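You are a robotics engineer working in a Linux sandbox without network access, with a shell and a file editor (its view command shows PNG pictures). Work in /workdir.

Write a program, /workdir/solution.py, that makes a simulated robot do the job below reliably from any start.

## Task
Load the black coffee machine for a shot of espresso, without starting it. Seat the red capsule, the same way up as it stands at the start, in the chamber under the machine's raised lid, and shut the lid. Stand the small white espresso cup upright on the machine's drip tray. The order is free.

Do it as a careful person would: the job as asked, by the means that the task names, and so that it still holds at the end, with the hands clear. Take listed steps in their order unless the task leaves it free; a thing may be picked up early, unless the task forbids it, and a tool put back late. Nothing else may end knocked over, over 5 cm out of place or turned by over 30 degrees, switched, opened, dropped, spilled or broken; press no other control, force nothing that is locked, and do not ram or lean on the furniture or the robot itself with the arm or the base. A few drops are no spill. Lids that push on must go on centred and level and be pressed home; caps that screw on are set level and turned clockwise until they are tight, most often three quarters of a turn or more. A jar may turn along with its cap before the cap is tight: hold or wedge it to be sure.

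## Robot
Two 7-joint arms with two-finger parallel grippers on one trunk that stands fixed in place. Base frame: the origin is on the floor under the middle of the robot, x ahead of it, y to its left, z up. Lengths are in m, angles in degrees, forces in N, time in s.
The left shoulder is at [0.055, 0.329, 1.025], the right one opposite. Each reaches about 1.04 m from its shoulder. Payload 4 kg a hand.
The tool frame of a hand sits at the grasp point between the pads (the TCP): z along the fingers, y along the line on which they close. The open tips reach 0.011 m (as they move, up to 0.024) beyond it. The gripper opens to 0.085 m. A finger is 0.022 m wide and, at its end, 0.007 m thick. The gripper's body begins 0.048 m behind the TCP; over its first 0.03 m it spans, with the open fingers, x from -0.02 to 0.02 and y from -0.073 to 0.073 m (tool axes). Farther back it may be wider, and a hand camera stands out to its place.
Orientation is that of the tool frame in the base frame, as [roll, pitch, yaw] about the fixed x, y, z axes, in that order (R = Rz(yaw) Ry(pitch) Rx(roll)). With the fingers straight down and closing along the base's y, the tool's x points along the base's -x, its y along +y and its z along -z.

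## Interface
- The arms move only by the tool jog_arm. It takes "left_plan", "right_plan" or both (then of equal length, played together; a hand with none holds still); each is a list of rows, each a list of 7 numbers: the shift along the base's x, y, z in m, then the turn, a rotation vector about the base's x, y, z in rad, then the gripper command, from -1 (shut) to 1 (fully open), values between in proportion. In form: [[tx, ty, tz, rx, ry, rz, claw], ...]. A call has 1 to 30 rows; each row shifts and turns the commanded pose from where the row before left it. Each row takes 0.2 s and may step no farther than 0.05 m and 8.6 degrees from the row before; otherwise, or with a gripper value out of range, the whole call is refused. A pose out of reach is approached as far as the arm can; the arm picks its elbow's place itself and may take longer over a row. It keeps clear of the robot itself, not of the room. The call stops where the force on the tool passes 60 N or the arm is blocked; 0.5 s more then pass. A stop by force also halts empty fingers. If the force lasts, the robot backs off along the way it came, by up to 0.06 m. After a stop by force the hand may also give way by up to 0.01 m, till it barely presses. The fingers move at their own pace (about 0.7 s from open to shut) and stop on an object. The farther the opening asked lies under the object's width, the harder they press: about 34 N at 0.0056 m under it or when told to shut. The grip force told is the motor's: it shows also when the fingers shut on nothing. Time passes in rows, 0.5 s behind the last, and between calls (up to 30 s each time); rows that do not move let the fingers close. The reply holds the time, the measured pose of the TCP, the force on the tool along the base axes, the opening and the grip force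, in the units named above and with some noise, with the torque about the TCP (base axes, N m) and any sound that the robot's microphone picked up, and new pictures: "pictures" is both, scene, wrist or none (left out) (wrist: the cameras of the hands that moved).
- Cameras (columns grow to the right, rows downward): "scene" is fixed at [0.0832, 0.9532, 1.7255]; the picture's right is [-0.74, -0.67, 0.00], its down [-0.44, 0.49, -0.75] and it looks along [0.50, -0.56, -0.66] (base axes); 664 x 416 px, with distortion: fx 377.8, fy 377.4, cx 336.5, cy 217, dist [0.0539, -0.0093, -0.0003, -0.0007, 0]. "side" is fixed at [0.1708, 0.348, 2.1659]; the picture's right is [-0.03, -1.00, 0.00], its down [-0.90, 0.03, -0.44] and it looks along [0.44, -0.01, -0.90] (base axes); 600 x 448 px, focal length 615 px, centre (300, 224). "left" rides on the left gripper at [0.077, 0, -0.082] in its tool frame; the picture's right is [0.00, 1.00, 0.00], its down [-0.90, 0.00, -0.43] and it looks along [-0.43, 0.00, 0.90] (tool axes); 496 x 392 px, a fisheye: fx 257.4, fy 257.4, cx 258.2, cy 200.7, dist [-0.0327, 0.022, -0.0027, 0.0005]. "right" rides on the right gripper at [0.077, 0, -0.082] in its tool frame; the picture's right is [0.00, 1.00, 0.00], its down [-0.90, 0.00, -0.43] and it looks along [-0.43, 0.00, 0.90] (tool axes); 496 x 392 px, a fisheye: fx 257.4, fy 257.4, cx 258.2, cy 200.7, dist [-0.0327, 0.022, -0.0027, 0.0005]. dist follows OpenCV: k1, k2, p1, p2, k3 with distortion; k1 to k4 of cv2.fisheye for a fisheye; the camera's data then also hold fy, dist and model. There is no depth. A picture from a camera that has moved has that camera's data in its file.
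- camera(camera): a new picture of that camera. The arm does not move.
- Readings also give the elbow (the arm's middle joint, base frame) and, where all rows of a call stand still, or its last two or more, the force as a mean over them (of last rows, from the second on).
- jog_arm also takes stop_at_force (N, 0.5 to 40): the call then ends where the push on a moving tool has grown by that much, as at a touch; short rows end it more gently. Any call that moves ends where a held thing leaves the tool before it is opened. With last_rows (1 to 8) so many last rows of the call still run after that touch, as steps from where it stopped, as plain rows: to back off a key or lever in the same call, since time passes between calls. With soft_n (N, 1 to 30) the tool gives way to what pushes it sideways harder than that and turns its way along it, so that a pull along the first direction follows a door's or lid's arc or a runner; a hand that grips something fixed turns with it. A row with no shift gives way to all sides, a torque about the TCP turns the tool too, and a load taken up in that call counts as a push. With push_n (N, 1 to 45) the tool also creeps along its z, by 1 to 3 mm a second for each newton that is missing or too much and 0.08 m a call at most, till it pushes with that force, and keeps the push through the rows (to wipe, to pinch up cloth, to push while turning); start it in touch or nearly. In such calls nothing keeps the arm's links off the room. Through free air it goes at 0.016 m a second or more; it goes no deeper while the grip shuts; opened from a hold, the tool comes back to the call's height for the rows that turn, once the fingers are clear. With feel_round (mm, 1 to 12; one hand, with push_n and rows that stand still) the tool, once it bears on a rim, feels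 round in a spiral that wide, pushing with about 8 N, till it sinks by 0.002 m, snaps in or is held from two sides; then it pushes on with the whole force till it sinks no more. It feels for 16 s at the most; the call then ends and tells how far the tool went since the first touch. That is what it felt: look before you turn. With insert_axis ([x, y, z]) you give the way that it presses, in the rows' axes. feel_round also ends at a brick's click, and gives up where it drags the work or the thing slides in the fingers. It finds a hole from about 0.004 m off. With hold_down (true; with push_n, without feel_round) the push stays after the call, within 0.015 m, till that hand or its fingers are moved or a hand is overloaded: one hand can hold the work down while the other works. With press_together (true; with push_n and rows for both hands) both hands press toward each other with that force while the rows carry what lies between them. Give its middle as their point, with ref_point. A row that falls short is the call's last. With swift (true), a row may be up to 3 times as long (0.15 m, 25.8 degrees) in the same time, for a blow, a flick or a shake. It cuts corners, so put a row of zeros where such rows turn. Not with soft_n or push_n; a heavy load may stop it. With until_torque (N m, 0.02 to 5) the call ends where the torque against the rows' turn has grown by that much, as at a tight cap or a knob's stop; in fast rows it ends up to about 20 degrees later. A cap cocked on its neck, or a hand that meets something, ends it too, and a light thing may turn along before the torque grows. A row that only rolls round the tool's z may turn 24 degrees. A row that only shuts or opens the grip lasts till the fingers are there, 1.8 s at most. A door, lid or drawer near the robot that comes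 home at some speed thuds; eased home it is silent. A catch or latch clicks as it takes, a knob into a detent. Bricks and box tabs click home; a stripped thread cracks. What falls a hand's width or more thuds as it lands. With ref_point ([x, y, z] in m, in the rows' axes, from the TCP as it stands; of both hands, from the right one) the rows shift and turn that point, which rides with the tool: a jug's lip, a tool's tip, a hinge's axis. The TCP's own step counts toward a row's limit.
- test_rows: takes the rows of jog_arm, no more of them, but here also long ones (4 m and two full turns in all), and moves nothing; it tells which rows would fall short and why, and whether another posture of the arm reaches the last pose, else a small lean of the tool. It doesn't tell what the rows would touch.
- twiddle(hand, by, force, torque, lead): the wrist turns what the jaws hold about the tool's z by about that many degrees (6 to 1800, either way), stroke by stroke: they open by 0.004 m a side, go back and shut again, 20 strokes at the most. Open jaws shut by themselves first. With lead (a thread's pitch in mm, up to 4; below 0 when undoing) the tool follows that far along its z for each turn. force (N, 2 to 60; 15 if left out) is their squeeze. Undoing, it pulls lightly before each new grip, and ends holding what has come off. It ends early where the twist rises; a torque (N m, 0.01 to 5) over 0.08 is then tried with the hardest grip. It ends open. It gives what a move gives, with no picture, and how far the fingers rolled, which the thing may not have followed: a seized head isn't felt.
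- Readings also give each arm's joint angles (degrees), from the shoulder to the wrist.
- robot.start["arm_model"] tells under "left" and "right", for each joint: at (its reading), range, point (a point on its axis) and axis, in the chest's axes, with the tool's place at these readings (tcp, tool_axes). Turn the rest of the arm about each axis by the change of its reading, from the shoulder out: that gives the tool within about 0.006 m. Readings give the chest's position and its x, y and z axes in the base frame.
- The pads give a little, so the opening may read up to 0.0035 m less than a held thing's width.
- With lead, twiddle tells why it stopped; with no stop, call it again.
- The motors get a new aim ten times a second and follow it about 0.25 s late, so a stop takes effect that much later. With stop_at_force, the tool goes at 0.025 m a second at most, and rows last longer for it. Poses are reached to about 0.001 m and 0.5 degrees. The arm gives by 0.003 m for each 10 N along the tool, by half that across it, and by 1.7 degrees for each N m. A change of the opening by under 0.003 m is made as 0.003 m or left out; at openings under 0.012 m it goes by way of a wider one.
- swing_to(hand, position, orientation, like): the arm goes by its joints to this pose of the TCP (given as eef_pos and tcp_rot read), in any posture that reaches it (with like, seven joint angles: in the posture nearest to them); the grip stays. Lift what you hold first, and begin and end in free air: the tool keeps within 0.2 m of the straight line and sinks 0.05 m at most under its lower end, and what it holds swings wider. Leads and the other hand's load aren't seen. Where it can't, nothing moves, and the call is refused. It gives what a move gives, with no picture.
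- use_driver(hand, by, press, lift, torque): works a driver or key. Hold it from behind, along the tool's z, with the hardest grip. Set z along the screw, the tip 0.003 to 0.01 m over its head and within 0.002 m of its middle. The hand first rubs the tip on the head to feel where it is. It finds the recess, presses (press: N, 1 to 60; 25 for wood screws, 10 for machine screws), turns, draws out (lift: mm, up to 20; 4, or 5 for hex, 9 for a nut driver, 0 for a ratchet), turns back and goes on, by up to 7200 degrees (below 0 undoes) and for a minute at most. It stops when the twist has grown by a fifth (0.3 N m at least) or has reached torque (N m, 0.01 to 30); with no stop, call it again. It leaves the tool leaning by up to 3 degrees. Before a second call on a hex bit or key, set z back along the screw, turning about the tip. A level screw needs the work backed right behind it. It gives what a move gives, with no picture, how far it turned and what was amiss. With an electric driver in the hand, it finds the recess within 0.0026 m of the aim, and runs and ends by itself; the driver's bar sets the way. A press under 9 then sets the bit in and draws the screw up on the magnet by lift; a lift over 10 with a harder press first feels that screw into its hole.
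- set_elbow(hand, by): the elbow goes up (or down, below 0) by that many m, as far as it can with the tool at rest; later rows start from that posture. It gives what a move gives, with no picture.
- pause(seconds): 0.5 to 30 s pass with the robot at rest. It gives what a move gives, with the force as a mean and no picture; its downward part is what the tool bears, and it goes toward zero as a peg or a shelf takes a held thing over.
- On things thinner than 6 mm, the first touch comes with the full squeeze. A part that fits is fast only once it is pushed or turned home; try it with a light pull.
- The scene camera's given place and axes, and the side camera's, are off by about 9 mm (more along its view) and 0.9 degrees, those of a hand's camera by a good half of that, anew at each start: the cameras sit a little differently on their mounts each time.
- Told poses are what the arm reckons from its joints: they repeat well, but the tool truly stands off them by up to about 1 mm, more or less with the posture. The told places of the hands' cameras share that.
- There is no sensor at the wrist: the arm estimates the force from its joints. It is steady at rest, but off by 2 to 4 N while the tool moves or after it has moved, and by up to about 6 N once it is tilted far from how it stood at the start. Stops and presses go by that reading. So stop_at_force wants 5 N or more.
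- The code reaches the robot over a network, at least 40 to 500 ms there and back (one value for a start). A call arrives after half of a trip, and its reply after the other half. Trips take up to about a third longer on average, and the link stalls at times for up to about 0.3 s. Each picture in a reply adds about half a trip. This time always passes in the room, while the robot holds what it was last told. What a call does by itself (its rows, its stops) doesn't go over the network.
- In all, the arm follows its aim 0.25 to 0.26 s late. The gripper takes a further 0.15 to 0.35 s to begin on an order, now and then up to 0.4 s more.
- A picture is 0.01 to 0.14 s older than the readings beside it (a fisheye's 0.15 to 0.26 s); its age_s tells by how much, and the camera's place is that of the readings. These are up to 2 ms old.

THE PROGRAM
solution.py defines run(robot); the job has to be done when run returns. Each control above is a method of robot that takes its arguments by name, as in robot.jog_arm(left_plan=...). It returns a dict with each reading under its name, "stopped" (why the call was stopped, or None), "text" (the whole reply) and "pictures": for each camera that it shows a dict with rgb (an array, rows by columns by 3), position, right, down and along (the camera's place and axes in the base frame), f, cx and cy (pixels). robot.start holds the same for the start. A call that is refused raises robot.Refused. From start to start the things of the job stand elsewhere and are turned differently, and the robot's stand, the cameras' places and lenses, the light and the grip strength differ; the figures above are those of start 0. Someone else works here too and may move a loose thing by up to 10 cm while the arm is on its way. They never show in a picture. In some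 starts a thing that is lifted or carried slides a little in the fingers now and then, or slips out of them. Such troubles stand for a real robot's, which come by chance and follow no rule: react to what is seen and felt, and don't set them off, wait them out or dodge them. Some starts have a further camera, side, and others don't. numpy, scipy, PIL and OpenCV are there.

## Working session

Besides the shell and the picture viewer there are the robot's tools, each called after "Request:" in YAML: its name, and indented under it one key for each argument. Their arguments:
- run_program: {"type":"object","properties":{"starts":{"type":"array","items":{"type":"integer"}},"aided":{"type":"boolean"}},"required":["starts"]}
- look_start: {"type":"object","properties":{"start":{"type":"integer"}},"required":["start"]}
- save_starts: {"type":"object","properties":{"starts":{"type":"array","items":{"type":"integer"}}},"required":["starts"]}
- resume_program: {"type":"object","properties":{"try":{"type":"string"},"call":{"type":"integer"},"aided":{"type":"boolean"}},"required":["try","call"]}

Start 0 reads:
time_s: 0.0
left_eef_pos: [0.1644, 0.6552, 1.1301]
left_tcp_rot: [-180.0, 0.0, -179.9]
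left_ft_force: [0.0, 0.0, 0.0]
left_torque: [0.0, 0.0, 0.0]
left_finger_gap: 0.0851
left_finger_force: 0.1
left_joint angles: [-98.2, 5.0, -28.5, 86.5, 2.4, 89.1, -110.4]
left_elbow: [0.0491, 0.3631, 1.4438]
right_eef_pos: [0.3738, -0.3353, 1.1292]
right_tcp_rot: [180.0, 0.1, 180.0]
right_ft_force: [0.0, 0.0, 0.0]
right_torque: [0.0, 0.0, 0.0]
right_finger_gap: 0.0851
right_finger_force: 0.0
right_joint angles: [-109.7, -22.0, -76.3, 89.8, -21.5, 95.1, -147.6]
right_elbow: [0.1059, -0.1732, 1.413]
chest position: [0.0001, -0.0002, 1.025]
chest axes: [[1.0, 0.0, 0.0], [0.0, 1.0, 0.0], [0.0, 0.0, 1.0]]
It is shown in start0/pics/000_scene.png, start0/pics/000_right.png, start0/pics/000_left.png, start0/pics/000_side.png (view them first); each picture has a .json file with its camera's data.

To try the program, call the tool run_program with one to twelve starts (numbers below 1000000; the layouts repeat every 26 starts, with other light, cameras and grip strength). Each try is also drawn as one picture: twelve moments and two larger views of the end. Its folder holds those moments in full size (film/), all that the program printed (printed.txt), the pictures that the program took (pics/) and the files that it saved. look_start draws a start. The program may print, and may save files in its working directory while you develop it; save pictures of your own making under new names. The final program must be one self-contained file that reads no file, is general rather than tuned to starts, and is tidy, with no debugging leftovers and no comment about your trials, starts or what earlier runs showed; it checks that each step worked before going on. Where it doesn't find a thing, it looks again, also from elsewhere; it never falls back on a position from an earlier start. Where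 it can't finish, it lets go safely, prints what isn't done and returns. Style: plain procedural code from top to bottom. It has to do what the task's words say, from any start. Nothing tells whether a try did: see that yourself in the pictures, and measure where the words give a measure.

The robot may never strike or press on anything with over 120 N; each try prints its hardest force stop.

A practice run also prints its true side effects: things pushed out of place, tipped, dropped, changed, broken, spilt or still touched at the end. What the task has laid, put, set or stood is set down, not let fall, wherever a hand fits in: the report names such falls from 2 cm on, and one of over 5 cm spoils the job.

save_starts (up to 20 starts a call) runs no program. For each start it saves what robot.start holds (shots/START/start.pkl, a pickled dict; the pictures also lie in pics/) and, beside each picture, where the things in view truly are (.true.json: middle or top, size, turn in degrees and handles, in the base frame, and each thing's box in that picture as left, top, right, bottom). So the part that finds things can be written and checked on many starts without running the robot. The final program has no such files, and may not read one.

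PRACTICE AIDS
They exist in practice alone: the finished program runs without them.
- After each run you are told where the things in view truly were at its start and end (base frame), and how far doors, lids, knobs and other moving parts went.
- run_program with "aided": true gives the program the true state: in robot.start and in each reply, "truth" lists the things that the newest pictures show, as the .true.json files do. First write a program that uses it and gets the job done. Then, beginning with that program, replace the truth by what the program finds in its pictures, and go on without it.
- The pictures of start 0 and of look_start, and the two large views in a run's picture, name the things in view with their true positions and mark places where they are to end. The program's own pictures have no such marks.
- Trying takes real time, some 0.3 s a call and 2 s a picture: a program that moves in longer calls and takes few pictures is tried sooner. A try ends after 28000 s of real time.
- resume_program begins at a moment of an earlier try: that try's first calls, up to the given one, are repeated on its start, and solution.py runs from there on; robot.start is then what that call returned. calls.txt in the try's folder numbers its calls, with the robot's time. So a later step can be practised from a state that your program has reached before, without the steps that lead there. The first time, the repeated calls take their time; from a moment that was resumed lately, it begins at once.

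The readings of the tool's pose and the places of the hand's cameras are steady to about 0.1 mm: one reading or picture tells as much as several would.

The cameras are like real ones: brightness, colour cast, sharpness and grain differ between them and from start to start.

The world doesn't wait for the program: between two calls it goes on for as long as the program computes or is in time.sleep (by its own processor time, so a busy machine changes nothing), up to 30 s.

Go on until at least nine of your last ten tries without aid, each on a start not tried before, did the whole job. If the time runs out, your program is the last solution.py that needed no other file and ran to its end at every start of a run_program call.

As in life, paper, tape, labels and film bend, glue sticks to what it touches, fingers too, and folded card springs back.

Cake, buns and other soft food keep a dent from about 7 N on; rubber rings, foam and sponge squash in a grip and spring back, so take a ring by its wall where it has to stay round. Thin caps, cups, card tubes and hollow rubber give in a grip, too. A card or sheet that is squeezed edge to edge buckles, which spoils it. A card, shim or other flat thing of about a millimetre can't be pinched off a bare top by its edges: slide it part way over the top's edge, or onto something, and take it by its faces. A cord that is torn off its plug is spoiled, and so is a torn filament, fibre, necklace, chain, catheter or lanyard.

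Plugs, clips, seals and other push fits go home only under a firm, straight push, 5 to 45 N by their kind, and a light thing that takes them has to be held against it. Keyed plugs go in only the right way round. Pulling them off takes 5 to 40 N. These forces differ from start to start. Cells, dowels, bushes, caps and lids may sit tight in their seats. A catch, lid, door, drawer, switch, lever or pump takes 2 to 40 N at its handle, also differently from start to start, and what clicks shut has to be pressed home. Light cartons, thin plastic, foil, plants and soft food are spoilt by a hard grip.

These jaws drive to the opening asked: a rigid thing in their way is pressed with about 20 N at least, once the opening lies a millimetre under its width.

```bash
cd /workdir; ls -laR . | head -60; cat start0/pics/*.json; nproc; free -g; python3 -c "import cv2,scipy,numpy,sys;print(cv2.__version__,scipy.__version__,numpy.__version__,sys.version)"; pip list 2>/dev/null
```

```text
.:
total 16
drwxr-xr-x  4 agent agent 4096 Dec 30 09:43 .
drwxr-xr-x 22 root  root  4096 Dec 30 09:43 ..
drwxr-xr-x  2 agent agent 4096 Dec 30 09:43 pics
drwxr-xr-x  3 agent agent 4096 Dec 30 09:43 start0

./pics:
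total 8
drwxr-xr-x 2 agent agent 4096 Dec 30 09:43 .
drwxr-xr-x 4 agent agent 4096 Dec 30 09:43 ..

./start0:
total 12
drwxr-xr-x 3 agent agent 4096 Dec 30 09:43 .
drwxr-xr-x 4 agent agent 4096 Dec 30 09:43 ..
drwxr-xr-x 2 agent agent 4096 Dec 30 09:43 pics

./start0/pics:
total 1392
drwxr-xr-x 2 agent agent   4096 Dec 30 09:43 .
drwxr-xr-x 3 agent agent   4096 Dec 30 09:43 ..
-rw-r--r-- 1 agent agent    271 Jan  1  1970 000_left.json
-rw-r--r-- 1 agent agent 307086 Jan  1  1970 000_left.png
-rw-r--r-- 1 agent agent    271 Jan  1  1970 000_right.json
-rw-r--r-- 1 agent agent 263408 Jan  1  1970 000_right.png
-rw-r--r-- 1 agent agent    278 Jan  1  1970 000_scene.json
-rw-r--r-- 1 agent agent 406574 Jan  1  1970 000_scene.png
-rw-r--r-- 1 agent agent    196 Jan  1  1970 000_side.json
-rw-r--r-- 1 agent agent 417129 Jan  1  1970 000_side.png
{"position": [0.0874, 0.6562, 1.211], "right": [-0.0024, 1.0, -0.0001], "down": [0.9025, 0.0022, 0.4306], "along": [0.4306, 0.0009, -0.9025], "f": 257.4, "cx": 258.2, "cy": 200.7, "fy": 257.4, "dist": [-0.0327, 0.022, -0.0027, 0.0005], "model": "fisheye", "age_s": 0.222}{"position": [0.2973, -0.3355, 1.2099], "right": [-0.0011, 1.0, -0.0003], "down": [0.9019, 0.0011, 0.432], "along": [0.432, 0.0001, -0.9019], "f": 257.4, "cx": 258.2, "cy": 200.7, "fy": 257.4, "dist": [-0.0327, 0.022, -0.0027, 0.0005], "model": "fisheye", "age_s": 0.194}{"position": [0.0832, 0.9532, 1.7255], "right": [-0.7423, -0.6701, 0.0], "down": [-0.4417, 0.4893, -0.752], "along": [0.5039, -0.5582, -0.6592], "f": 377.8, "cx": 336.5, "cy": 217.0, "fy": 377.4, "dist": [0.0539, -0.0093, -0.0003, -0.0007, 0], "model": "radial", "age_s": 0.023}{"position": [0.1708, 0.348, 2.1659], "right": [-0.0279, -0.9996, 0.0], "down": [-0.8977, 0.025, -0.4398], "along": [0.4396, -0.0123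, -0.8981], "f": 615.4, "cx": 300.0, "cy": 224.0, "age_s": 0.05}2
               total        used        free      shared  buff/cache   available
Mem:               3           0           3           0           0           3
Swap:              0           0           0
4.12.0 1.16.1 2.3.5 3.13.15 (main, Aug  5 2026, 12:25:43) [GCC 15.3.0]
```

View /workdir/start0/pics/000_scene.png

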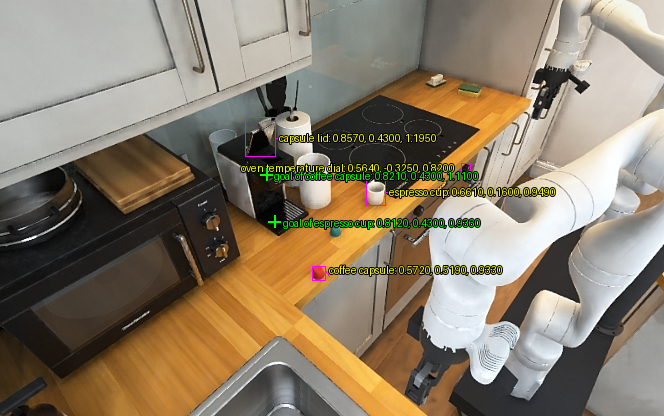

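View /workdir/start0/pics/000_right.png

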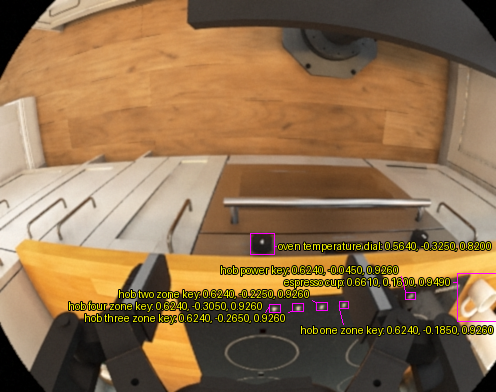

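View /workdir/start0/pics/000_left.png

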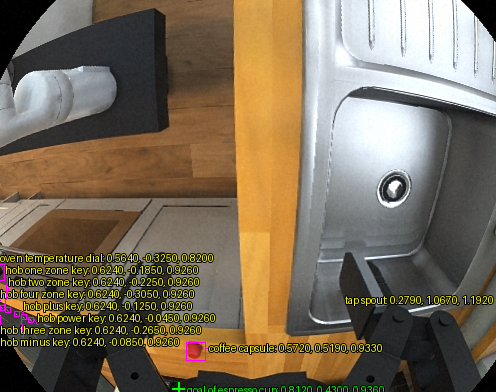

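View /workdir/start0/pics/000_side.png

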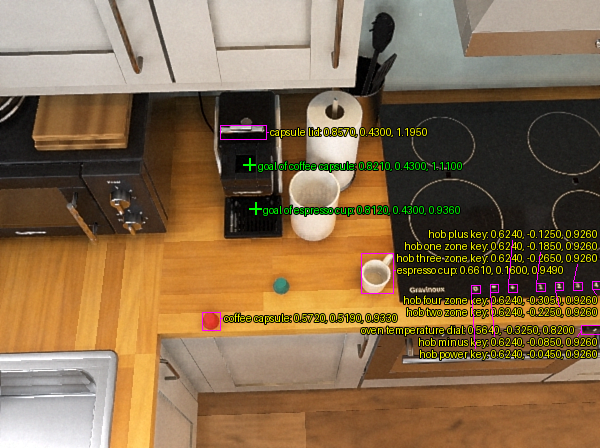

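Request:
save_starts:
  starts: [0,1,2,3,4,5,6,7,8,9,10,11,12,13,14,15,16,17,18,19]

```text
shots/0: start.pkl, pics/000_scene.true.json, pics/000_right.true.json, pics/000_left.true.json, pics/000_side.true.json
shots/1: start.pkl, pics/000_scene.true.json, pics/000_right.true.json, pics/000_left.true.json, pics/000_side.true.json
shots/2: start.pkl, pics/000_scene.true.json, pics/000_right.true.json, pics/000_left.true.json, pics/000_side.true.json
shots/3: start.pkl, pics/000_scene.true.json, pics/000_right.true.json, pics/000_left.true.json, pics/000_side.true.json
shots/4: start.pkl, pics/000_scene.true.json, pics/000_right.true.json, pics/000_left.true.json, pics/000_side.true.json
shots/5: start.pkl, pics/000_scene.true.json, pics/000_right.true.json, pics/000_left.true.json, pics/000_side.true.json
shots/6: start.pkl, pics/000_scene.true.json, pics/000_right.true.json, pics/000_left.true.json, pics/000_side.true.json
shots/7: start.pkl, pics/000_scene.true.json, pics/000_right.true.json, pics/000_left.true.json, pics/000_side.true.json
shots/8: start.pkl, pics/000_scene.true.json, pics/000_right.true.json, pics/000_left.true.json, pics/000_side.true.json
shots/9: start.pkl, pics/000_scene.true.json, pics/000_right.true.json, pics/000_left.true.json, pics/000_side.true.json
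shots/10: start.pkl, pics/000_scene.true.json, pics/000_right.true.json, pics/000_left.true.json, pics/000_side.true.json
shots/11: start.pkl, pics/000_scene.true.json, pics/000_right.true.json, pics/000_left.true.json, pics/000_side.true.json
shots/12: start.pkl, pics/000_scene.true.json, pics/000_right.true.json, pics/000_left.true.json, pics/000_side.true.json
shots/13: start.pkl, pics/000_scene.true.json, pics/000_right.true.json, pics/000_left.true.json, pics/000_side.true.json
shots/14: start.pkl, pics/000_scene.true.json, pics/000_right.true.json, pics/000_left.true.json, pics/000_side.true.json
shots/15: start.pkl, pics/000_scene.true.json, pics/000_right.true.json, pics/000_left.true.json, pics/000_side.true.json
shots/16: start.pkl, pics/000_scene.true.json, pics/000_right.true.json, pics/000_left.true.json, pics/000_side.true.json
shots/17: start.pkl, pics/000_scene.true.json, pics/000_right.true.json, pics/000_left.true.json, pics/000_side.true.json
shots/18: start.pkl, pics/000_scene.true.json, pics/000_right.true.json, pics/000_left.true.json, pics/000_side.true.json
shots/19: start.pkl, pics/000_scene.true.json, pics/000_right.true.json, pics/000_left.true.json, pics/000_side.true.json
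```

```bash
cd /workdir; ls -R shots/0; cat shots/0/pics/000_scene.true.json; echo; cat shots/0/pics/000_side.true.json; python3 -c "
import pickle
d=pickle.load(open('shots/0/start.pkl','rb'))
for k,v in d.items():
    if k!='pictures': print(k,v)
for k,v in d['pictures'].items(): print(k,{a:(b if a!='rgb' else b.shape) for a,b in v.items()})
"
```

```text
shots/0:
pics
start.pkl

shots/0/pics:
000_left.json
000_left.png
000_left.true.json
000_right.json
000_right.png
000_right.true.json
000_scene.json
000_scene.png
000_scene.true.json
000_side.json
000_side.png
000_side.true.json
{"time_s": 0.0, "things": [{"name": "coffee capsule", "centre": [0.572, 0.519, 0.933], "size": [0.036, 0.036, 0.026], "yaw": 177.0, "tilt": 0, "foot_top_z": [0.92, 0.946], "box": [312, 266, 325, 280]}, {"name": "capsule chamber", "top": [0.821, 0.43, 1.11], "size": [0.04, 0.04], "yaw": 0.0}, {"name": "capsule lid", "centre": [0.857, 0.43, 1.195], "handles": [[0.827, 0.43, 1.252]], "moves": "turns", "axis": [0.0, 1.0, 0.0], "pivot": [0.882, 0.43, 1.146], "now": 62.0, "shut_open": [0.0, 80.0], "box": [245, 117, 275, 156]}, {"name": "espresso cup", "centre": [0.661, 0.16, 0.949], "size": [0.097, 0.058, 0.058], "yaw": -39.0, "tilt": 0, "foot_top_z": [0.92, 0.978], "handles": [[0.694, 0.134, 0.953]], "box": [366, 179, 385, 205]}, {"name": "coffee machine drip tray", "top": [0.812, 0.43, 0.936], "size": [0.09, 0.09], "yaw": 0.0}, {"name": "hob four zone key", "centre": [0.624, -0.305, 0.926], "handles": [[0.624, -0.305, 0.928]], "moves": "slides", "axis": [0.0, 0.0, -1.0], "now": -0.0, "shut_open": [0.0, 0.002]}, {"name": "hob three zone key", "centre": [0.624, -0.265, 0.926], "handles": [[0.624, -0.265, 0.928]], "moves": "slides", "axis": [0.0, 0.0, -1.0], "now": -0.0, "shut_open": [0.0, 0.002]},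 {"name": "hob two zone key", "centre": [0.624, -0.225, 0.926], "handles": [[0.624, -0.225, 0.928]], "moves": "slides", "axis": [0.0, 0.0, -1.0], "now": -0.0, "shut_open": [0.0, 0.002]}, {"name": "hob one zone key", "centre": [0.624, -0.185, 0.926], "handles": [[0.624, -0.185, 0.928]], "moves": "slides", "axis": [0.0, 0.0, -1.0], "now": -0.0, "shut_open": [0.0, 0.002]}, {"name": "oven temperature dial", "centre": [0.564, -0.325, 0.82], "handles": [[0.561, -0.325, 0.82]], "moves": "turns", "axis": [1.0, 0.0, 0.0], "pivot": [0.575, -0.325, 0.82], "now": 0.0, "shut_open": [0.0, 260.0], "box": [461, 163, 470, 174]}, {"name": "hob plus key", "centre": [0.624, -0.125, 0.926], "handles": [[0.624, -0.125, 0.928]], "moves": "slides", "axis": [0.0, 0.0, -1.0], "now": -0.0, "shut_open": [0.0, 0.002]}, {"name": "hob minus key", "centre": [0.624, -0.085, 0.926], "handles": [[0.624, -0.085, 0.928]], "moves": "slides", "axis": [0.0, 0.0, -1.0], "now": -0.0, "shut_open": [0.0, 0.002]}, {"name": "tap spout", "centre": [0.279, 1.067, 1.192], "handles": [[0.279, 0.955, 1.156]], "moves": "turns", "axis": [0.0, 0.0, 1.0], "pivot": [0.279, 1.145, 1.012], "now": 0.0, "shut_open": [0.0, 60.0]}, {"name": "hob power key", "centre": [0.624, -0.045, 0.926], "handles": [[0.624, -0.045, 0.928]], "moves": "slides", "axis": [0.0, 0.0, -1.0], "now": -0.0, "shut_open": [0.0, 0.002]}]}
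{"time_s": 0.0, "things": [{"name": "coffee capsule", "centre": [0.572, 0.519, 0.933], "size": [0.036, 0.036, 0.026], "yaw": 177.0, "tilt": 0, "foot_top_z": [0.92, 0.946], "box": [202, 312, 220, 330]}, {"name": "capsule chamber", "top": [0.821, 0.43, 1.11], "size": [0.04, 0.04], "yaw": 0.0}, {"name": "capsule lid", "centre": [0.857, 0.43, 1.195], "handles": [[0.827, 0.43, 1.252]], "moves": "turns", "axis": [0.0, 1.0, 0.0], "pivot": [0.882, 0.43, 1.146], "now": 62.0, "shut_open": [0.0, 80.0], "box": [220, 125, 266, 139]}, {"name": "espresso cup", "centre": [0.661, 0.16, 0.949], "size": [0.097, 0.058, 0.058], "yaw": -39.0, "tilt": 0, "foot_top_z": [0.92, 0.978], "handles": [[0.694, 0.134, 0.953]], "box": [361, 253, 393, 293]}, {"name": "coffee machine drip tray", "top": [0.812, 0.43, 0.936], "size": [0.09, 0.09], "yaw": 0.0}, {"name": "hob four zone key", "centre": [0.624, -0.305, 0.926], "handles": [[0.624, -0.305, 0.928]], "moves": "slides", "axis": [0.0, 0.0, -1.0], "now": -0.0, "shut_open": [0.0, 0.002], "box": [592, 281, 600, 289]}, {"name": "hob three zone key", "centre": [0.624, -0.265, 0.926], "handles": [[0.624, -0.265, 0.928]], "moves": "slides", "axis": [0.0, 0.0, -1.0], "now": -0.0, "shut_open": [0.0, 0.002], "box": [573, 282, 582, 290]}, {"name": "hob two zone key", "centre": [0.624, -0.225, 0.926], "handles": [[0.624, -0.225, 0.928]], "moves": "slides", "axis": [0.0, 0.0, -1.0], "now": -0.0, "shut_open": [0.0, 0.002], "box": [555, 282, 563, 290]}, {"name": "hob one zone key", "centre": [0.624, -0.185, 0.926], "handles": [[0.624, -0.185, 0.928]], "moves": "slides", "axis": [0.0, 0.0, -1.0], "now": -0.0, "shut_open": [0.0, 0.002], "box": [536, 283, 545, 291]}, {"name": "oven temperature dial", "centre": [0.564, -0.325, 0.82], "handles": [[0.561, -0.325, 0.82]],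 "moves": "turns", "axis": [1.0, 0.0, 0.0], "pivot": [0.575, -0.325, 0.82], "now": 0.0, "shut_open": [0.0, 260.0], "box": [581, 325, 600, 334]}, {"name": "hob plus key", "centre": [0.624, -0.125, 0.926], "handles": [[0.624, -0.125, 0.928]], "moves": "slides", "axis": [0.0, 0.0, -1.0], "now": -0.0, "shut_open": [0.0, 0.002], "box": [508, 284, 517, 292]}, {"name": "hob minus key", "centre": [0.624, -0.085, 0.926], "handles": [[0.624, -0.085, 0.928]], "moves": "slides", "axis": [0.0, 0.0, -1.0], "now": -0.0, "shut_open": [0.0, 0.002], "box": [490, 284, 498, 292]}, {"name": "tap spout", "centre": [0.279, 1.067, 1.192], "handles": [[0.279, 0.955, 1.156]], "moves": "turns", "axis": [0.0, 0.0, 1.0], "pivot": [0.279, 1.145, 1.012], "now": 0.0, "shut_open": [0.0, 60.0]}, {"name": "hob power key", "centre": [0.624, -0.045, 0.926], "handles": [[0.624, -0.045, 0.928]], "moves": "slides", "axis": [0.0, 0.0, -1.0], "now": -0.0, "shut_open": [0.0, 0.002], "box": [471, 285, 480, 293]}]}stopped None
text time_s: 0.0
left_eef_pos: [0.1644, 0.6552, 1.1301]
left_tcp_rot: [-180.0, 0.0, -179.9]
left_ft_force: [0.0, 0.0, 0.0]
left_torque: [0.0, 0.0, 0.0]
left_finger_gap: 0.0851
left_finger_force: 0.1
left_joint angles: [-98.2, 5.0, -28.5, 86.5, 2.4, 89.1, -110.4]
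left_elbow: [0.0491, 0.3631, 1.4438]
right_eef_pos: [0.3738, -0.3353, 1.1292]
right_tcp_rot: [180.0, 0.1, 180.0]
right_ft_force: [0.0, 0.0, 0.0]
right_torque: [0.0, 0.0, 0.0]
right_finger_gap: 0.0851
right_finger_force: 0.0
right_joint angles: [-109.7, -22.0, -76.3, 89.8, -21.5, 95.1, -147.6]
right_elbow: [0.1059, -0.1732, 1.413]
chest position: [0.0001, -0.0002, 1.025]
chest axes: [[1.0, 0.0, 0.0], [0.0, 1.0, 0.0], [0.0, 0.0, 1.0]]
time_s 0.0
left_eef_pos [0.1644, 0.6552, 1.1301]
left_tcp_rot [-180.0, 0.0, -179.9]
left_ft_force [0.0, 0.0, 0.0]
left_torque [0.0, 0.0, 0.0]
left_finger_gap 0.0851
left_finger_force 0.1
left_joint angles [-98.2, 5.0, -28.5, 86.5, 2.4, 89.1, -110.4]
left_elbow [0.0491, 0.3631, 1.4438]
right_eef_pos [0.3738, -0.3353, 1.1292]
right_tcp_rot [180.0, 0.1, 180.0]
right_ft_force [0.0, 0.0, 0.0]
right_torque [0.0, 0.0, 0.0]
right_finger_gap 0.0851
right_finger_force 0.0
right_joint angles [-109.7, -22.0, -76.3, 89.8, -21.5, 95.1, -147.6]
right_elbow [0.1059, -0.1732, 1.413]
chest position [0.0001, -0.0002, 1.025]
chest axes [[1.0, 0.0, 0.0], [0.0, 1.0, 0.0], [0.0, 0.0, 1.0]]
arm_model {'left': {'at': [-98.15, 5.02, -28.48, 86.49, 2.38, 89.08, -110.37], 'range': [[-175.0, 175.0], [-126.0, 126.0], [-175.0, 175.0], [2.0, 145.0], [-175.0, 175.0], [-117.0, 117.0], [-175.0, 175.0]], 'point': [[0.06, 0.33, -0.1284], [0.0547, 0.3292, 0.0], [0.0458, 0.3465, 0.2096], [0.0491, 0.3625, 0.4194], [0.1273, 0.5558, 0.4164], [0.1642, 0.6551, 0.4147], [0.1644, 0.6551, 0.2473]], 'axis': [[0.0, 0.0, -1.0], [-0.9899, -0.1418, 0.0], [-0.0124, 0.0865, 0.9962], [-0.9375, 0.3455, -0.0417], [0.3464, 0.938, -0.0157], [-0.9381, 0.3464, -0.0001], [0.0002, 0.0002, -1.0]], 'slides': [False, False, False, False, False, False, False], 'tcp': [0.1644, 0.6551, 0.1052], 'tool_axes': [[-1.0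, -0.0017, -0.0002], [-0.0017, 1.0, 0.0002], [0.0002, 0.0002, -1.0]]}, 'right': {'at': [-109.73, -22.03, -76.3, 89.85, -21.5, 95.15, -147.58], 'range': [[-175.0, 175.0], [-126.0, 126.0], [-175.0, 175.0], [2.0, 145.0], [-175.0, 175.0], [-117.0, 117.0], [-175.0, 175.0]], 'point': [[0.06, -0.33, -0.1284], [0.0549, -0.3282, 0.0], [0.0756, -0.2518, 0.195], [0.1056, -0.1726, 0.3877], [0.2842, -0.2789, 0.4044], [0.3733, -0.3353, 0.4141], [0.3737, -0.3352, 0.2466]], 'axis': [[0.0, 0.0, 1.0], [0.9413, -0.3376, 0.0], [-0.1266, -0.353, -0.927], [0.527, 0.7678, -0.3644], [-0.8407, 0.5337, -0.0913], [0.5359, 0.8443, 0.0006], [-0.0016, 0.0003, 1.0]], 'slides': [False, False, False, False, False, False, False], 'tcp': [0.3739, -0.3353, 0.1046], 'tool_axes': [[-1.0, -0.0003, -0.0016], [-0.0003, 1.0, -0.0003], [0.0016, -0.0003, -1.0]]}}
scene {'position': array([0.0832, 0.9532, 1.7255]), 'right': array([-0.7423, -0.6701,  0.    ]), 'down': array([-0.4417,  0.4893, -0.752 ]), 'along': array([ 0.5039, -0.5582, -0.6592]), 'f': 377.8, 'cx': 336.5, 'cy': 217.0, 'fy': 377.4, 'dist': array([ 0.0539, -0.0093, -0.0003, -0.0007,  0.    ]), 'model': 'radial', 'age_s': 0.023, 'rgb': (416, 664, 3)}
right {'position': array([ 0.2973, -0.3355,  1.2099]), 'right': array([-1.1e-03,  1.0e+00, -3.0e-04]), 'down': array([0.9019, 0.0011, 0.432 ]), 'along': array([ 4.320e-01,  1.000e-04, -9.019e-01]), 'f': 257.4, 'cx': 258.2, 'cy': 200.7, 'fy': 257.4, 'dist': array([-0.0327,  0.022 , -0.0027,  0.0005]), 'model': 'fisheye', 'age_s': 0.194, 'rgb': (392, 496, 3)}
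left {'position': array([0.0874, 0.6562, 1.211 ]), 'right': array([-2.4e-03,  1.0e+00, -1.0e-04]), 'down': array([0.9025, 0.0022, 0.4306]), 'along': array([ 4.306e-01,  9.000e-04, -9.025e-01]), 'f': 257.4, 'cx': 258.2, 'cy': 200.7, 'fy': 257.4, 'dist': array([-0.0327,  0.022 , -0.0027,  0.0005]), 'model': 'fisheye', 'age_s': 0.222, 'rgb': (392, 496, 3)}
side {'position': array([0.1708, 0.348 , 2.1659]), 'right': array([-0.0279, -0.9996,  0.    ]), 'down': array([-0.8977,  0.025 , -0.4398]), 'along': array([ 0.4396, -0.0123, -0.8981]), 'f': 615.4, 'cx': 300.0, 'cy': 224.0, 'age_s': 0.05, 'rgb': (448, 600, 3)}
```

Request:
save_starts:
  starts: [20,21,22,23,24,25,26,27,28,29,30,31,32,33,34,35,36,37,38,39]

```text
shots/20: start.pkl, pics/000_scene.true.json, pics/000_right.true.json, pics/000_left.true.json, pics/000_side.true.json
shots/21: start.pkl, pics/000_scene.true.json, pics/000_right.true.json, pics/000_left.true.json, pics/000_side.true.json
shots/22: start.pkl, pics/000_scene.true.json, pics/000_right.true.json, pics/000_left.true.json, pics/000_side.true.json
shots/23: start.pkl, pics/000_scene.true.json, pics/000_right.true.json, pics/000_left.true.json, pics/000_side.true.json
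shots/24: start.pkl, pics/000_scene.true.json, pics/000_right.true.json, pics/000_left.true.json, pics/000_side.true.json
shots/25: start.pkl, pics/000_scene.true.json, pics/000_right.true.json, pics/000_left.true.json, pics/000_side.true.json
shots/26: start.pkl, pics/000_scene.true.json, pics/000_right.true.json, pics/000_left.true.json, pics/000_side.true.json
shots/27: start.pkl, pics/000_scene.true.json, pics/000_right.true.json, pics/000_left.true.json, pics/000_side.true.json
shots/28: start.pkl, pics/000_scene.true.json, pics/000_right.true.json, pics/000_left.true.json, pics/000_side.true.json
shots/29: start.pkl, pics/000_scene.true.json, pics/000_right.true.json, pics/000_left.true.json, pics/000_side.true.json
shots/30: start.pkl, pics/000_scene.true.json, pics/000_right.true.json, pics/000_left.true.json, pics/000_side.true.json
shots/31: start.pkl, pics/000_scene.true.json, pics/000_right.true.json, pics/000_left.true.json, pics/000_side.true.json
shots/32: start.pkl, pics/000_scene.true.json, pics/000_right.true.json, pics/000_left.true.json, pics/000_side.true.json
shots/33: start.pkl, pics/000_scene.true.json, pics/000_right.true.json, pics/000_left.true.json, pics/000_side.true.json
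shots/34: start.pkl, pics/000_scene.true.json, pics/000_right.true.json, pics/000_left.true.json, pics/000_side.true.json
shots/35: start.pkl, pics/000_scene.true.json, pics/000_right.true.json, pics/000_left.true.json, pics/000_side.true.json
shots/36: start.pkl, pics/000_scene.true.json, pics/000_right.true.json, pics/000_left.true.json, pics/000_side.true.json
shots/37: start.pkl, pics/000_scene.true.json, pics/000_right.true.json, pics/000_left.true.json, pics/000_side.true.json
shots/38: start.pkl, pics/000_scene.true.json, pics/000_right.true.json, pics/000_left.true.json, pics/000_side.true.json
shots/39: start.pkl, pics/000_scene.true.json, pics/000_right.true.json, pics/000_left.true.json, pics/000_side.true.json
```

```bash
cd /workdir; mkdir -p dev; cat > dev/summ.py <<'E'
import pickle,json,glob,numpy as np
for s in range(40):
    d=pickle.load(open(f'shots/{s}/start.pkl','rb'))
    T={}
    for f in glob.glob(f'shots/{s}/pics/*.true.json'):
        for t in json.load(open(f))['things']: T[t['name']]=t
    g=lambda n,k:T.get(n,{}).get(k)
    print(s,'cap',g('coffee capsule','centre'),g('coffee capsule','size'),g('coffee capsule','tilt'),'cup',g('espresso cup','centre'),g('espresso cup','yaw'),g('espresso cup','size'),'ch',g('capsule chamber','top'),g('capsule chamber','yaw'),'lid',g('capsule lid','now'),g('capsule lid','pivot'),'tray',g('coffee machine drip tray','top'),'hob',g('hob power key','centre'), 'side' in d['pictures'],d['pictures']['scene']['position'],d['left_eef_pos'],d['right_eef_pos'])
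E
python3 dev/summ.py
python3 -c "
import cv2,numpy as np
for k in range(3):
  ims=[cv2.resize(cv2.imread(f'shots/{s}/pics/000_scene.png'),(664,416)) for s in range(k*9,k*9+9)]
  cv2.imwrite(f'dev/m{k}.png',np.vstack([np.hstack(ims[i*3:i*3+3]) for i in range(3)]))
"
```

```text
0 cap [0.572, 0.519, 0.933] [0.036, 0.036, 0.026] 0 cup [0.661, 0.16, 0.949] -39.0 [0.097, 0.058, 0.058] ch [0.821, 0.43, 1.11] 0.0 lid 62.0 [0.882, 0.43, 1.146] tray [0.812, 0.43, 0.936] hob [0.624, -0.045, 0.926] True [0.0832 0.9532 1.7255] [0.1644, 0.6552, 1.1301] [0.3738, -0.3353, 1.1292]
1 cap [0.682, -0.371, 0.933] [0.036, 0.036, 0.026] 0 cup [0.571, -0.556, 0.949] -52.0 [0.097, 0.058, 0.058] ch [0.849, -0.453, 1.11] -45.0 lid 62.0 [0.892, -0.496, 1.146] tray [0.843, -0.447, 0.936] hob [0.374, -0.65, 0.926] True [0.3252 0.7123 2.1594] [0.3736, 0.3354, 1.1293] [0.3739, -0.3356, 1.1295]
2 cap [0.664, 0.58, 0.933] [0.036, 0.036, 0.026] 0 cup [0.65, 0.22, 0.949] -114.0 [0.097, 0.058, 0.058] ch [0.821, 0.43, 1.11] 0.0 lid 62.0 [0.882, 0.43, 1.146] tray [0.812, 0.43, 0.936] hob [0.624, -0.045, 0.926] True [-0.0924  0.9104  2.206 ] [0.1641, 0.6557, 1.1298] [0.3738, -0.3354, 1.1292]
3 cap [0.665, 0.53, 0.933] [0.036, 0.036, 0.026] 0 cup [0.614, 0.179, 0.949] 158.0 [0.097, 0.058, 0.058] ch [0.821, 0.43, 1.11] 0.0 lid 62.0 [0.882, 0.43, 1.146] tray [0.812, 0.43, 0.936] hob [0.624, -0.045, 0.926] True [-0.2928  0.8602  2.0947] [0.1654, 0.6547, 1.1299] [0.3738, -0.3353, 1.1295]
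4 cap [0.645, 0.27, 0.933] [0.036, 0.036, 0.026] 0 cup [0.603, 0.156, 0.949] -28.0 [0.097, 0.058, 0.058] ch [0.821, 0.33, 1.11] 0.0 lid 62.0 [0.882, 0.33, 1.146] tray [0.812, 0.33, 0.936] hob [0.624, -0.145, 0.926] True [0.2384 0.7765 1.6456] [0.3737, 0.3353, 1.1293] [0.3738, -0.3351, 1.1296]
5 cap [0.682, -0.23, 0.933] [0.036, 0.036, 0.026] 0 cup [0.549, -0.331, 0.949] 21.0 [0.097, 0.058, 0.058] ch [0.849, -0.312, 1.11] -45.0 lid 62.0 [0.892, -0.355, 1.146] tray [0.843, -0.305, 0.936] hob [0.374, -0.508, 0.926] True [0.2341 0.5585 1.8029] [0.3734, 0.3359, 1.1295] [0.3741, -0.3352, 1.1293]
6 cap [0.645, 0.32, 0.933] [0.036, 0.036, 0.026] 0 cup [0.612, 0.144, 0.949] -159.0 [0.097, 0.058, 0.058] ch [0.821, 0.38, 1.11] 0.0 lid 62.0 [0.882, 0.38, 1.146] tray [0.812, 0.38, 0.936] hob [0.624, -0.095, 0.926] True [0.2959 0.7933 1.7038] [0.3738, 0.3346, 1.1296] [0.3734, -0.335, 1.1292]
7 cap [0.587, 0.555, 0.933] [0.036, 0.036, 0.026] 0 cup [0.646, 0.287, 0.949] 1.0 [0.097, 0.058, 0.058] ch [0.821, 0.43, 1.11] 0.0 lid 62.0 [0.882, 0.43, 1.146] tray [0.812, 0.43, 0.936] hob [0.624, -0.045, 0.926] True [-0.3374  0.9263  1.9967] [0.1639, 0.655, 1.1303] [0.3735, -0.3354, 1.1295]
8 cap [0.682, -0.23, 0.933] [0.036, 0.036, 0.026] 0 cup [0.544, -0.36, 0.949] 112.0 [0.097, 0.058, 0.058] ch [0.849, -0.312, 1.11] -45.0 lid 62.0 [0.892, -0.355, 1.146] tray [0.843, -0.305, 0.936] hob [0.374, -0.508, 0.926] True [0.7325 0.6477 1.7001] [0.3733, 0.3353, 1.1293] [0.3736, -0.335, 1.1293]
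9 cap [0.645, 0.32, 0.933] [0.036, 0.036, 0.026] 0 cup [0.732, 0.125, 0.949] -18.0 [0.097, 0.058, 0.058] ch [0.821, 0.38, 1.11] 0.0 lid 62.0 [0.882, 0.38, 1.146] tray [0.812, 0.38, 0.936] hob [0.624, -0.095, 0.926] True [0.305  0.6425 1.8748] [0.3743, 0.3353, 1.1295] [0.3737, -0.3354, 1.1291]
10 cap [0.595, 0.429, 0.933] [0.036, 0.036, 0.026] 0 cup [0.68, 0.325, 0.949] 168.0 [0.097, 0.058, 0.058] ch [0.821, 0.28, 1.11] 0.0 lid 62.0 [0.882, 0.28, 1.146] tray [0.812, 0.28, 0.936] hob [0.624, -0.195, 0.926] True [0.1453 0.9592 1.7085] [0.1999, 0.641, 1.1295] [0.3735, -0.3355, 1.1292]
11 cap [0.647, -0.265, 0.933] [0.036, 0.036, 0.026] 0 cup [0.575, -0.385, 0.949] -61.0 [0.097, 0.058, 0.058] ch [0.814, -0.347, 1.11] -45.0 lid 62.0 [0.857, -0.39, 1.146] tray [0.808, -0.341, 0.936] hob [0.339, -0.544, 0.926] True [0.8517 0.6043 1.6633] [0.3737, 0.3352, 1.1292] [0.374, -0.3354, 1.1292]
12 cap [0.645, 0.22, 0.933] [0.036, 0.036, 0.026] 0 cup [0.683, 0.123, 0.949] 118.0 [0.097, 0.058, 0.058] ch [0.821, 0.28, 1.11] 0.0 lid 62.0 [0.882, 0.28, 1.146] tray [0.812, 0.28, 0.936] hob [0.624, -0.195, 0.926] True [0.0239 0.8785 1.9642] [0.3742, 0.3352, 1.1297] [0.3739, -0.3351, 1.1296]
13 cap [0.682, -0.23, 0.933] [0.036, 0.036, 0.026] 0 cup [0.509, -0.35, 0.949] 2.0 [0.097, 0.058, 0.058] ch [0.849, -0.312, 1.11] -45.0 lid 62.0 [0.892, -0.355, 1.146] tray [0.843, -0.305, 0.936] hob [0.374, -0.508, 0.926] True [0.8981 0.6059 1.6633] [0.3736, 0.3357, 1.129] [0.3738, -0.3356, 1.1294]
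14 cap [0.682, -0.23, 0.933] [0.036, 0.036, 0.026] 0 cup [0.574, -0.314, 0.949] -28.0 [0.097, 0.058, 0.058] ch [0.849, -0.312, 1.11] -45.0 lid 62.0 [0.892, -0.355, 1.146] tray [0.843, -0.305, 0.936] hob [0.374, -0.508, 0.926] True [0.6484 0.5225 1.8774] [0.3736, 0.3353, 1.1293] [0.3735, -0.3359, 1.1293]
15 cap [0.612, -0.301, 0.933] [0.036, 0.036, 0.026] 0 cup [0.528, -0.515, 0.949] -74.0 [0.097, 0.058, 0.058] ch [0.779, -0.383, 1.11] -45.0 lid 62.0 [0.822, -0.426, 1.146] tray [0.772, -0.376, 0.936] hob [0.303, -0.579, 0.926] True [0.4915 0.5037 1.8677] [0.3737, 0.3354, 1.1292] [0.3737, -0.3365, 1.1294]
16 cap [0.645, 0.27, 0.933] [0.036, 0.036, 0.026] 0 cup [0.626, 0.175, 0.949] 5.0 [0.097, 0.058, 0.058] ch [0.821, 0.33, 1.11] 0.0 lid 62.0 [0.882, 0.33, 1.146] tray [0.812, 0.33, 0.936] hob [0.624, -0.145, 0.926] True [0.2105 0.8858 2.1106] [0.3735, 0.3351, 1.1295] [0.3734, -0.335, 1.1297]
17 cap [0.663, 0.549, 0.933] [0.036, 0.036, 0.026] 0 cup [0.635, 0.201, 0.949] -149.0 [0.097, 0.058, 0.058] ch [0.821, 0.38, 1.11] 0.0 lid 62.0 [0.882, 0.38, 1.146] tray [0.812, 0.38, 0.936] hob [0.624, -0.095, 0.926] True [-0.1992  0.8941  2.1334] [0.175, 0.6515, 1.1299] [0.3738, -0.3352, 1.1295]
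18 cap [0.647, -0.265, 0.933] [0.036, 0.036, 0.026] 0 cup [0.54, -0.367, 0.949] -178.0 [0.097, 0.058, 0.058] ch [0.814, -0.347, 1.11] -45.0 lid 62.0 [0.857, -0.39, 1.146] tray [0.808, -0.341, 0.936] hob [0.339, -0.544, 0.926] True [0.8316 0.5896 1.7054] [0.3737, 0.3357, 1.129] [0.374, -0.335, 1.1293]
19 cap [0.652, 0.516, 0.933] [0.036, 0.036, 0.026] 0 cup [0.584, 0.153, 0.949] 109.0 [0.097, 0.058, 0.058] ch [0.821, 0.38, 1.11] 0.0 lid 62.0 [0.882, 0.38, 1.146] tray [0.812, 0.38, 0.936] hob [0.624, -0.095, 0.926] True [0.187  1.0017 1.7037] [0.1786, 0.6499, 1.1297] [0.3739, -0.3355, 1.1294]
20 cap [0.647, -0.265, 0.933] [0.036, 0.036, 0.026] 0 cup [0.542, -0.445, 0.949] 170.0 [0.097, 0.058, 0.058] ch [0.814, -0.347, 1.11] -45.0 lid 62.0 [0.857, -0.39, 1.146] tray [0.808, -0.341, 0.936] hob [0.339, -0.544, 0.926] True [0.6922 0.5556 1.8089] [0.3736, 0.3357, 1.1293] [0.3741, -0.3359, 1.1292]
21 cap [0.597, 0.428, 0.933] [0.036, 0.036, 0.026] 0 cup [0.576, 0.153, 0.949] -84.0 [0.097, 0.058, 0.058] ch [0.821, 0.28, 1.11] 0.0 lid 62.0 [0.882, 0.28, 1.146] tray [0.812, 0.28, 0.936] hob [0.624, -0.195, 0.926] True [-0.0052  0.5186  1.9897] [0.2057, 0.6384, 1.1299] [0.3742, -0.336, 1.1296]
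22 cap [0.645, 0.22, 0.933] [0.036, 0.036, 0.026] 0 cup [0.688, 0.058, 0.949] 73.0 [0.097, 0.058, 0.058] ch [0.821, 0.28, 1.11] 0.0 lid 62.0 [0.882, 0.28, 1.146] tray [0.812, 0.28, 0.936] hob [0.624, -0.195, 0.926] True [0.3335 0.5113 1.9016] [0.374, 0.335, 1.1292] [0.3739, -0.3348, 1.1295]
23 cap [0.682, -0.23, 0.933] [0.036, 0.036, 0.026] 0 cup [0.628, -0.303, 0.949] 72.0 [0.097, 0.058, 0.058] ch [0.849, -0.312, 1.11] -45.0 lid 62.0 [0.892, -0.355, 1.146] tray [0.843, -0.305, 0.936] hob [0.374, -0.508, 0.926] True [0.5678 0.6597 1.7477] [0.3736, 0.3357, 1.1296] [0.3735, -0.3354, 1.1294]
24 cap [0.645, 0.32, 0.933] [0.036, 0.036, 0.026] 0 cup [0.741, 0.096, 0.949] -9.0 [0.097, 0.058, 0.058] ch [0.821, 0.38, 1.11] 0.0 lid 62.0 [0.882, 0.38, 1.146] tray [0.812, 0.38, 0.936] hob [0.624, -0.095, 0.926] True [0.1586 1.0353 1.9971] [0.3733, 0.335, 1.1296] [0.3742, -0.3352, 1.1296]
25 cap [0.645, 0.22, 0.933] [0.036, 0.036, 0.026] 0 cup [0.691, 0.005, 0.949] -177.0 [0.097, 0.058, 0.058] ch [0.821, 0.28, 1.11] 0.0 lid 62.0 [0.882, 0.28, 1.146] tray [0.812, 0.28, 0.936] hob [0.624, -0.195, 0.926] True [0.2701 0.6053 1.794 ] [0.3739, 0.3351, 1.1297] [0.3739, -0.3351, 1.1295]
26 cap [0.572, 0.519, 0.933] [0.036, 0.036, 0.026] 0 cup [0.661, 0.16, 0.949] -39.0 [0.097, 0.058, 0.058] ch [0.821, 0.43, 1.11] 0.0 lid 62.0 [0.882, 0.43, 1.146] tray [0.812, 0.43, 0.936] hob [0.624, -0.045, 0.926] True [-0.1797  0.4624  1.9191] [0.1646, 0.655, 1.13] [0.3737, -0.3355, 1.1292]
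27 cap [0.682, -0.371, 0.933] [0.036, 0.036, 0.026] 0 cup [0.571, -0.556, 0.949] -52.0 [0.097, 0.058, 0.058] ch [0.849, -0.453, 1.11] -45.0 lid 62.0 [0.892, -0.496, 1.146] tray [0.843, -0.447, 0.936] hob [0.374, -0.65, 0.926] True [0.5945 0.5993 1.7802] [0.3729, 0.3355, 1.1295] [0.4993, -0.3354, 1.1294]
28 cap [0.664, 0.58, 0.933] [0.036, 0.036, 0.026] 0 cup [0.65, 0.22, 0.949] -114.0 [0.097, 0.058, 0.058] ch [0.821, 0.43, 1.11] 0.0 lid 62.0 [0.882, 0.43, 1.146] tray [0.812, 0.43, 0.936] hob [0.624, -0.045, 0.926] True [0.0723 0.947  1.7272] [0.164, 0.6557, 1.129] [0.3738, -0.3353, 1.1294]
29 cap [0.665, 0.53, 0.933] [0.036, 0.036, 0.026] 0 cup [0.614, 0.179, 0.949] 158.0 [0.097, 0.058, 0.058] ch [0.821, 0.43, 1.11] 0.0 lid 62.0 [0.882, 0.43, 1.146] tray [0.812, 0.43, 0.936] hob [0.624, -0.045, 0.926] True [0.2051 0.9739 1.7752] [0.1655, 0.6551, 1.1303] [0.3734, -0.3351, 1.1298]
30 cap [0.645, 0.27, 0.933] [0.036, 0.036, 0.026] 0 cup [0.603, 0.156, 0.949] -28.0 [0.097, 0.058, 0.058] ch [0.821, 0.33, 1.11] 0.0 lid 62.0 [0.882, 0.33, 1.146] tray [0.812, 0.33, 0.936] hob [0.624, -0.145, 0.926] True [0.3761 0.8269 1.6496] [0.3738, 0.335, 1.1292] [0.374, -0.336, 1.1298]
31 cap [0.682, -0.23, 0.933] [0.036, 0.036, 0.026] 0 cup [0.549, -0.331, 0.949] 21.0 [0.097, 0.058, 0.058] ch [0.849, -0.312, 1.11] -45.0 lid 62.0 [0.892, -0.355, 1.146] tray [0.843, -0.305, 0.936] hob [0.374, -0.508, 0.926] True [0.6029 0.5308 1.878 ] [0.3735, 0.3351, 1.1293] [0.3738, -0.3359, 1.1289]
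32 cap [0.645, 0.32, 0.933] [0.036, 0.036, 0.026] 0 cup [0.612, 0.144, 0.949] -159.0 [0.097, 0.058, 0.058] ch [0.821, 0.38, 1.11] 0.0 lid 62.0 [0.882, 0.38, 1.146] tray [0.812, 0.38, 0.936] hob [0.624, -0.095, 0.926] True [0.1014 0.4237 1.8933] [0.374, 0.3354, 1.1297] [0.3737, -0.3353, 1.1293]
33 cap [0.587, 0.555, 0.933] [0.036, 0.036, 0.026] 0 cup [0.646, 0.287, 0.949] 1.0 [0.097, 0.058, 0.058] ch [0.821, 0.43, 1.11] 0.0 lid 62.0 [0.882, 0.43, 1.146] tray [0.812, 0.43, 0.936] hob [0.624, -0.045, 0.926] True [0.1065 0.8713 1.8474] [0.1638, 0.6557, 1.13] [0.374, -0.3352, 1.1294]
34 cap [0.682, -0.23, 0.933] [0.036, 0.036, 0.026] 0 cup [0.544, -0.36, 0.949] 112.0 [0.097, 0.058, 0.058] ch [0.849, -0.312, 1.11] -45.0 lid 62.0 [0.892, -0.355, 1.146] tray [0.843, -0.305, 0.936] hob [0.374, -0.508, 0.926] True [0.9766 0.5096 1.7206] [0.3737, 0.3355, 1.129] [0.3737, -0.3352, 1.129]
35 cap [0.645, 0.32, 0.933] [0.036, 0.036, 0.026] 0 cup [0.732, 0.125, 0.949] -18.0 [0.097, 0.058, 0.058] ch [0.821, 0.38, 1.11] 0.0 lid 62.0 [0.882, 0.38, 1.146] tray [0.812, 0.38, 0.936] hob [0.624, -0.095, 0.926] True [0.2069 0.6499 1.8137] [0.3742, 0.3353, 1.1296] [0.3743, -0.3349, 1.1298]
36 cap [0.595, 0.429, 0.933] [0.036, 0.036, 0.026] 0 cup [0.68, 0.325, 0.949] 168.0 [0.097, 0.058, 0.058] ch [0.821, 0.28, 1.11] 0.0 lid 62.0 [0.882, 0.28, 1.146] tray [0.812, 0.28, 0.936] hob [0.624, -0.195, 0.926] True [-0.1714  0.4393  1.8941] [0.1996, 0.6408, 1.1298] [0.3733, -0.336, 1.1297]
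37 cap [0.647, -0.265, 0.933] [0.036, 0.036, 0.026] 0 cup [0.575, -0.385, 0.949] -61.0 [0.097, 0.058, 0.058] ch [0.814, -0.347, 1.11] -45.0 lid 62.0 [0.857, -0.39, 1.146] tray [0.808, -0.341, 0.936] hob [0.339, -0.544, 0.926] True [0.8964 0.5657 1.6919] [0.3735, 0.3356, 1.1292] [0.3739, -0.3355, 1.1291]
38 cap [0.645, 0.22, 0.933] [0.036, 0.036, 0.026] 0 cup [0.683, 0.123, 0.949] 118.0 [0.097, 0.058, 0.058] ch [0.821, 0.28, 1.11] 0.0 lid 62.0 [0.882, 0.28, 1.146] tray [0.812, 0.28, 0.936] hob [0.624, -0.195, 0.926] True [0.3662 0.7489 1.7523] [0.3741, 0.3354, 1.1296] [0.374, -0.3345, 1.1293]
39 cap [0.682, -0.23, 0.933] [0.036, 0.036, 0.026] 0 cup [0.509, -0.35, 0.949] 2.0 [0.097, 0.058, 0.058] ch [0.849, -0.312, 1.11] -45.0 lid 62.0 [0.892, -0.355, 1.146] tray [0.843, -0.305, 0.936] hob [0.374, -0.508, 0.926] True [0.8455 0.5618 1.761 ] [0.3732, 0.3356, 1.1293] [0.3739, -0.3356, 1.1291]
```

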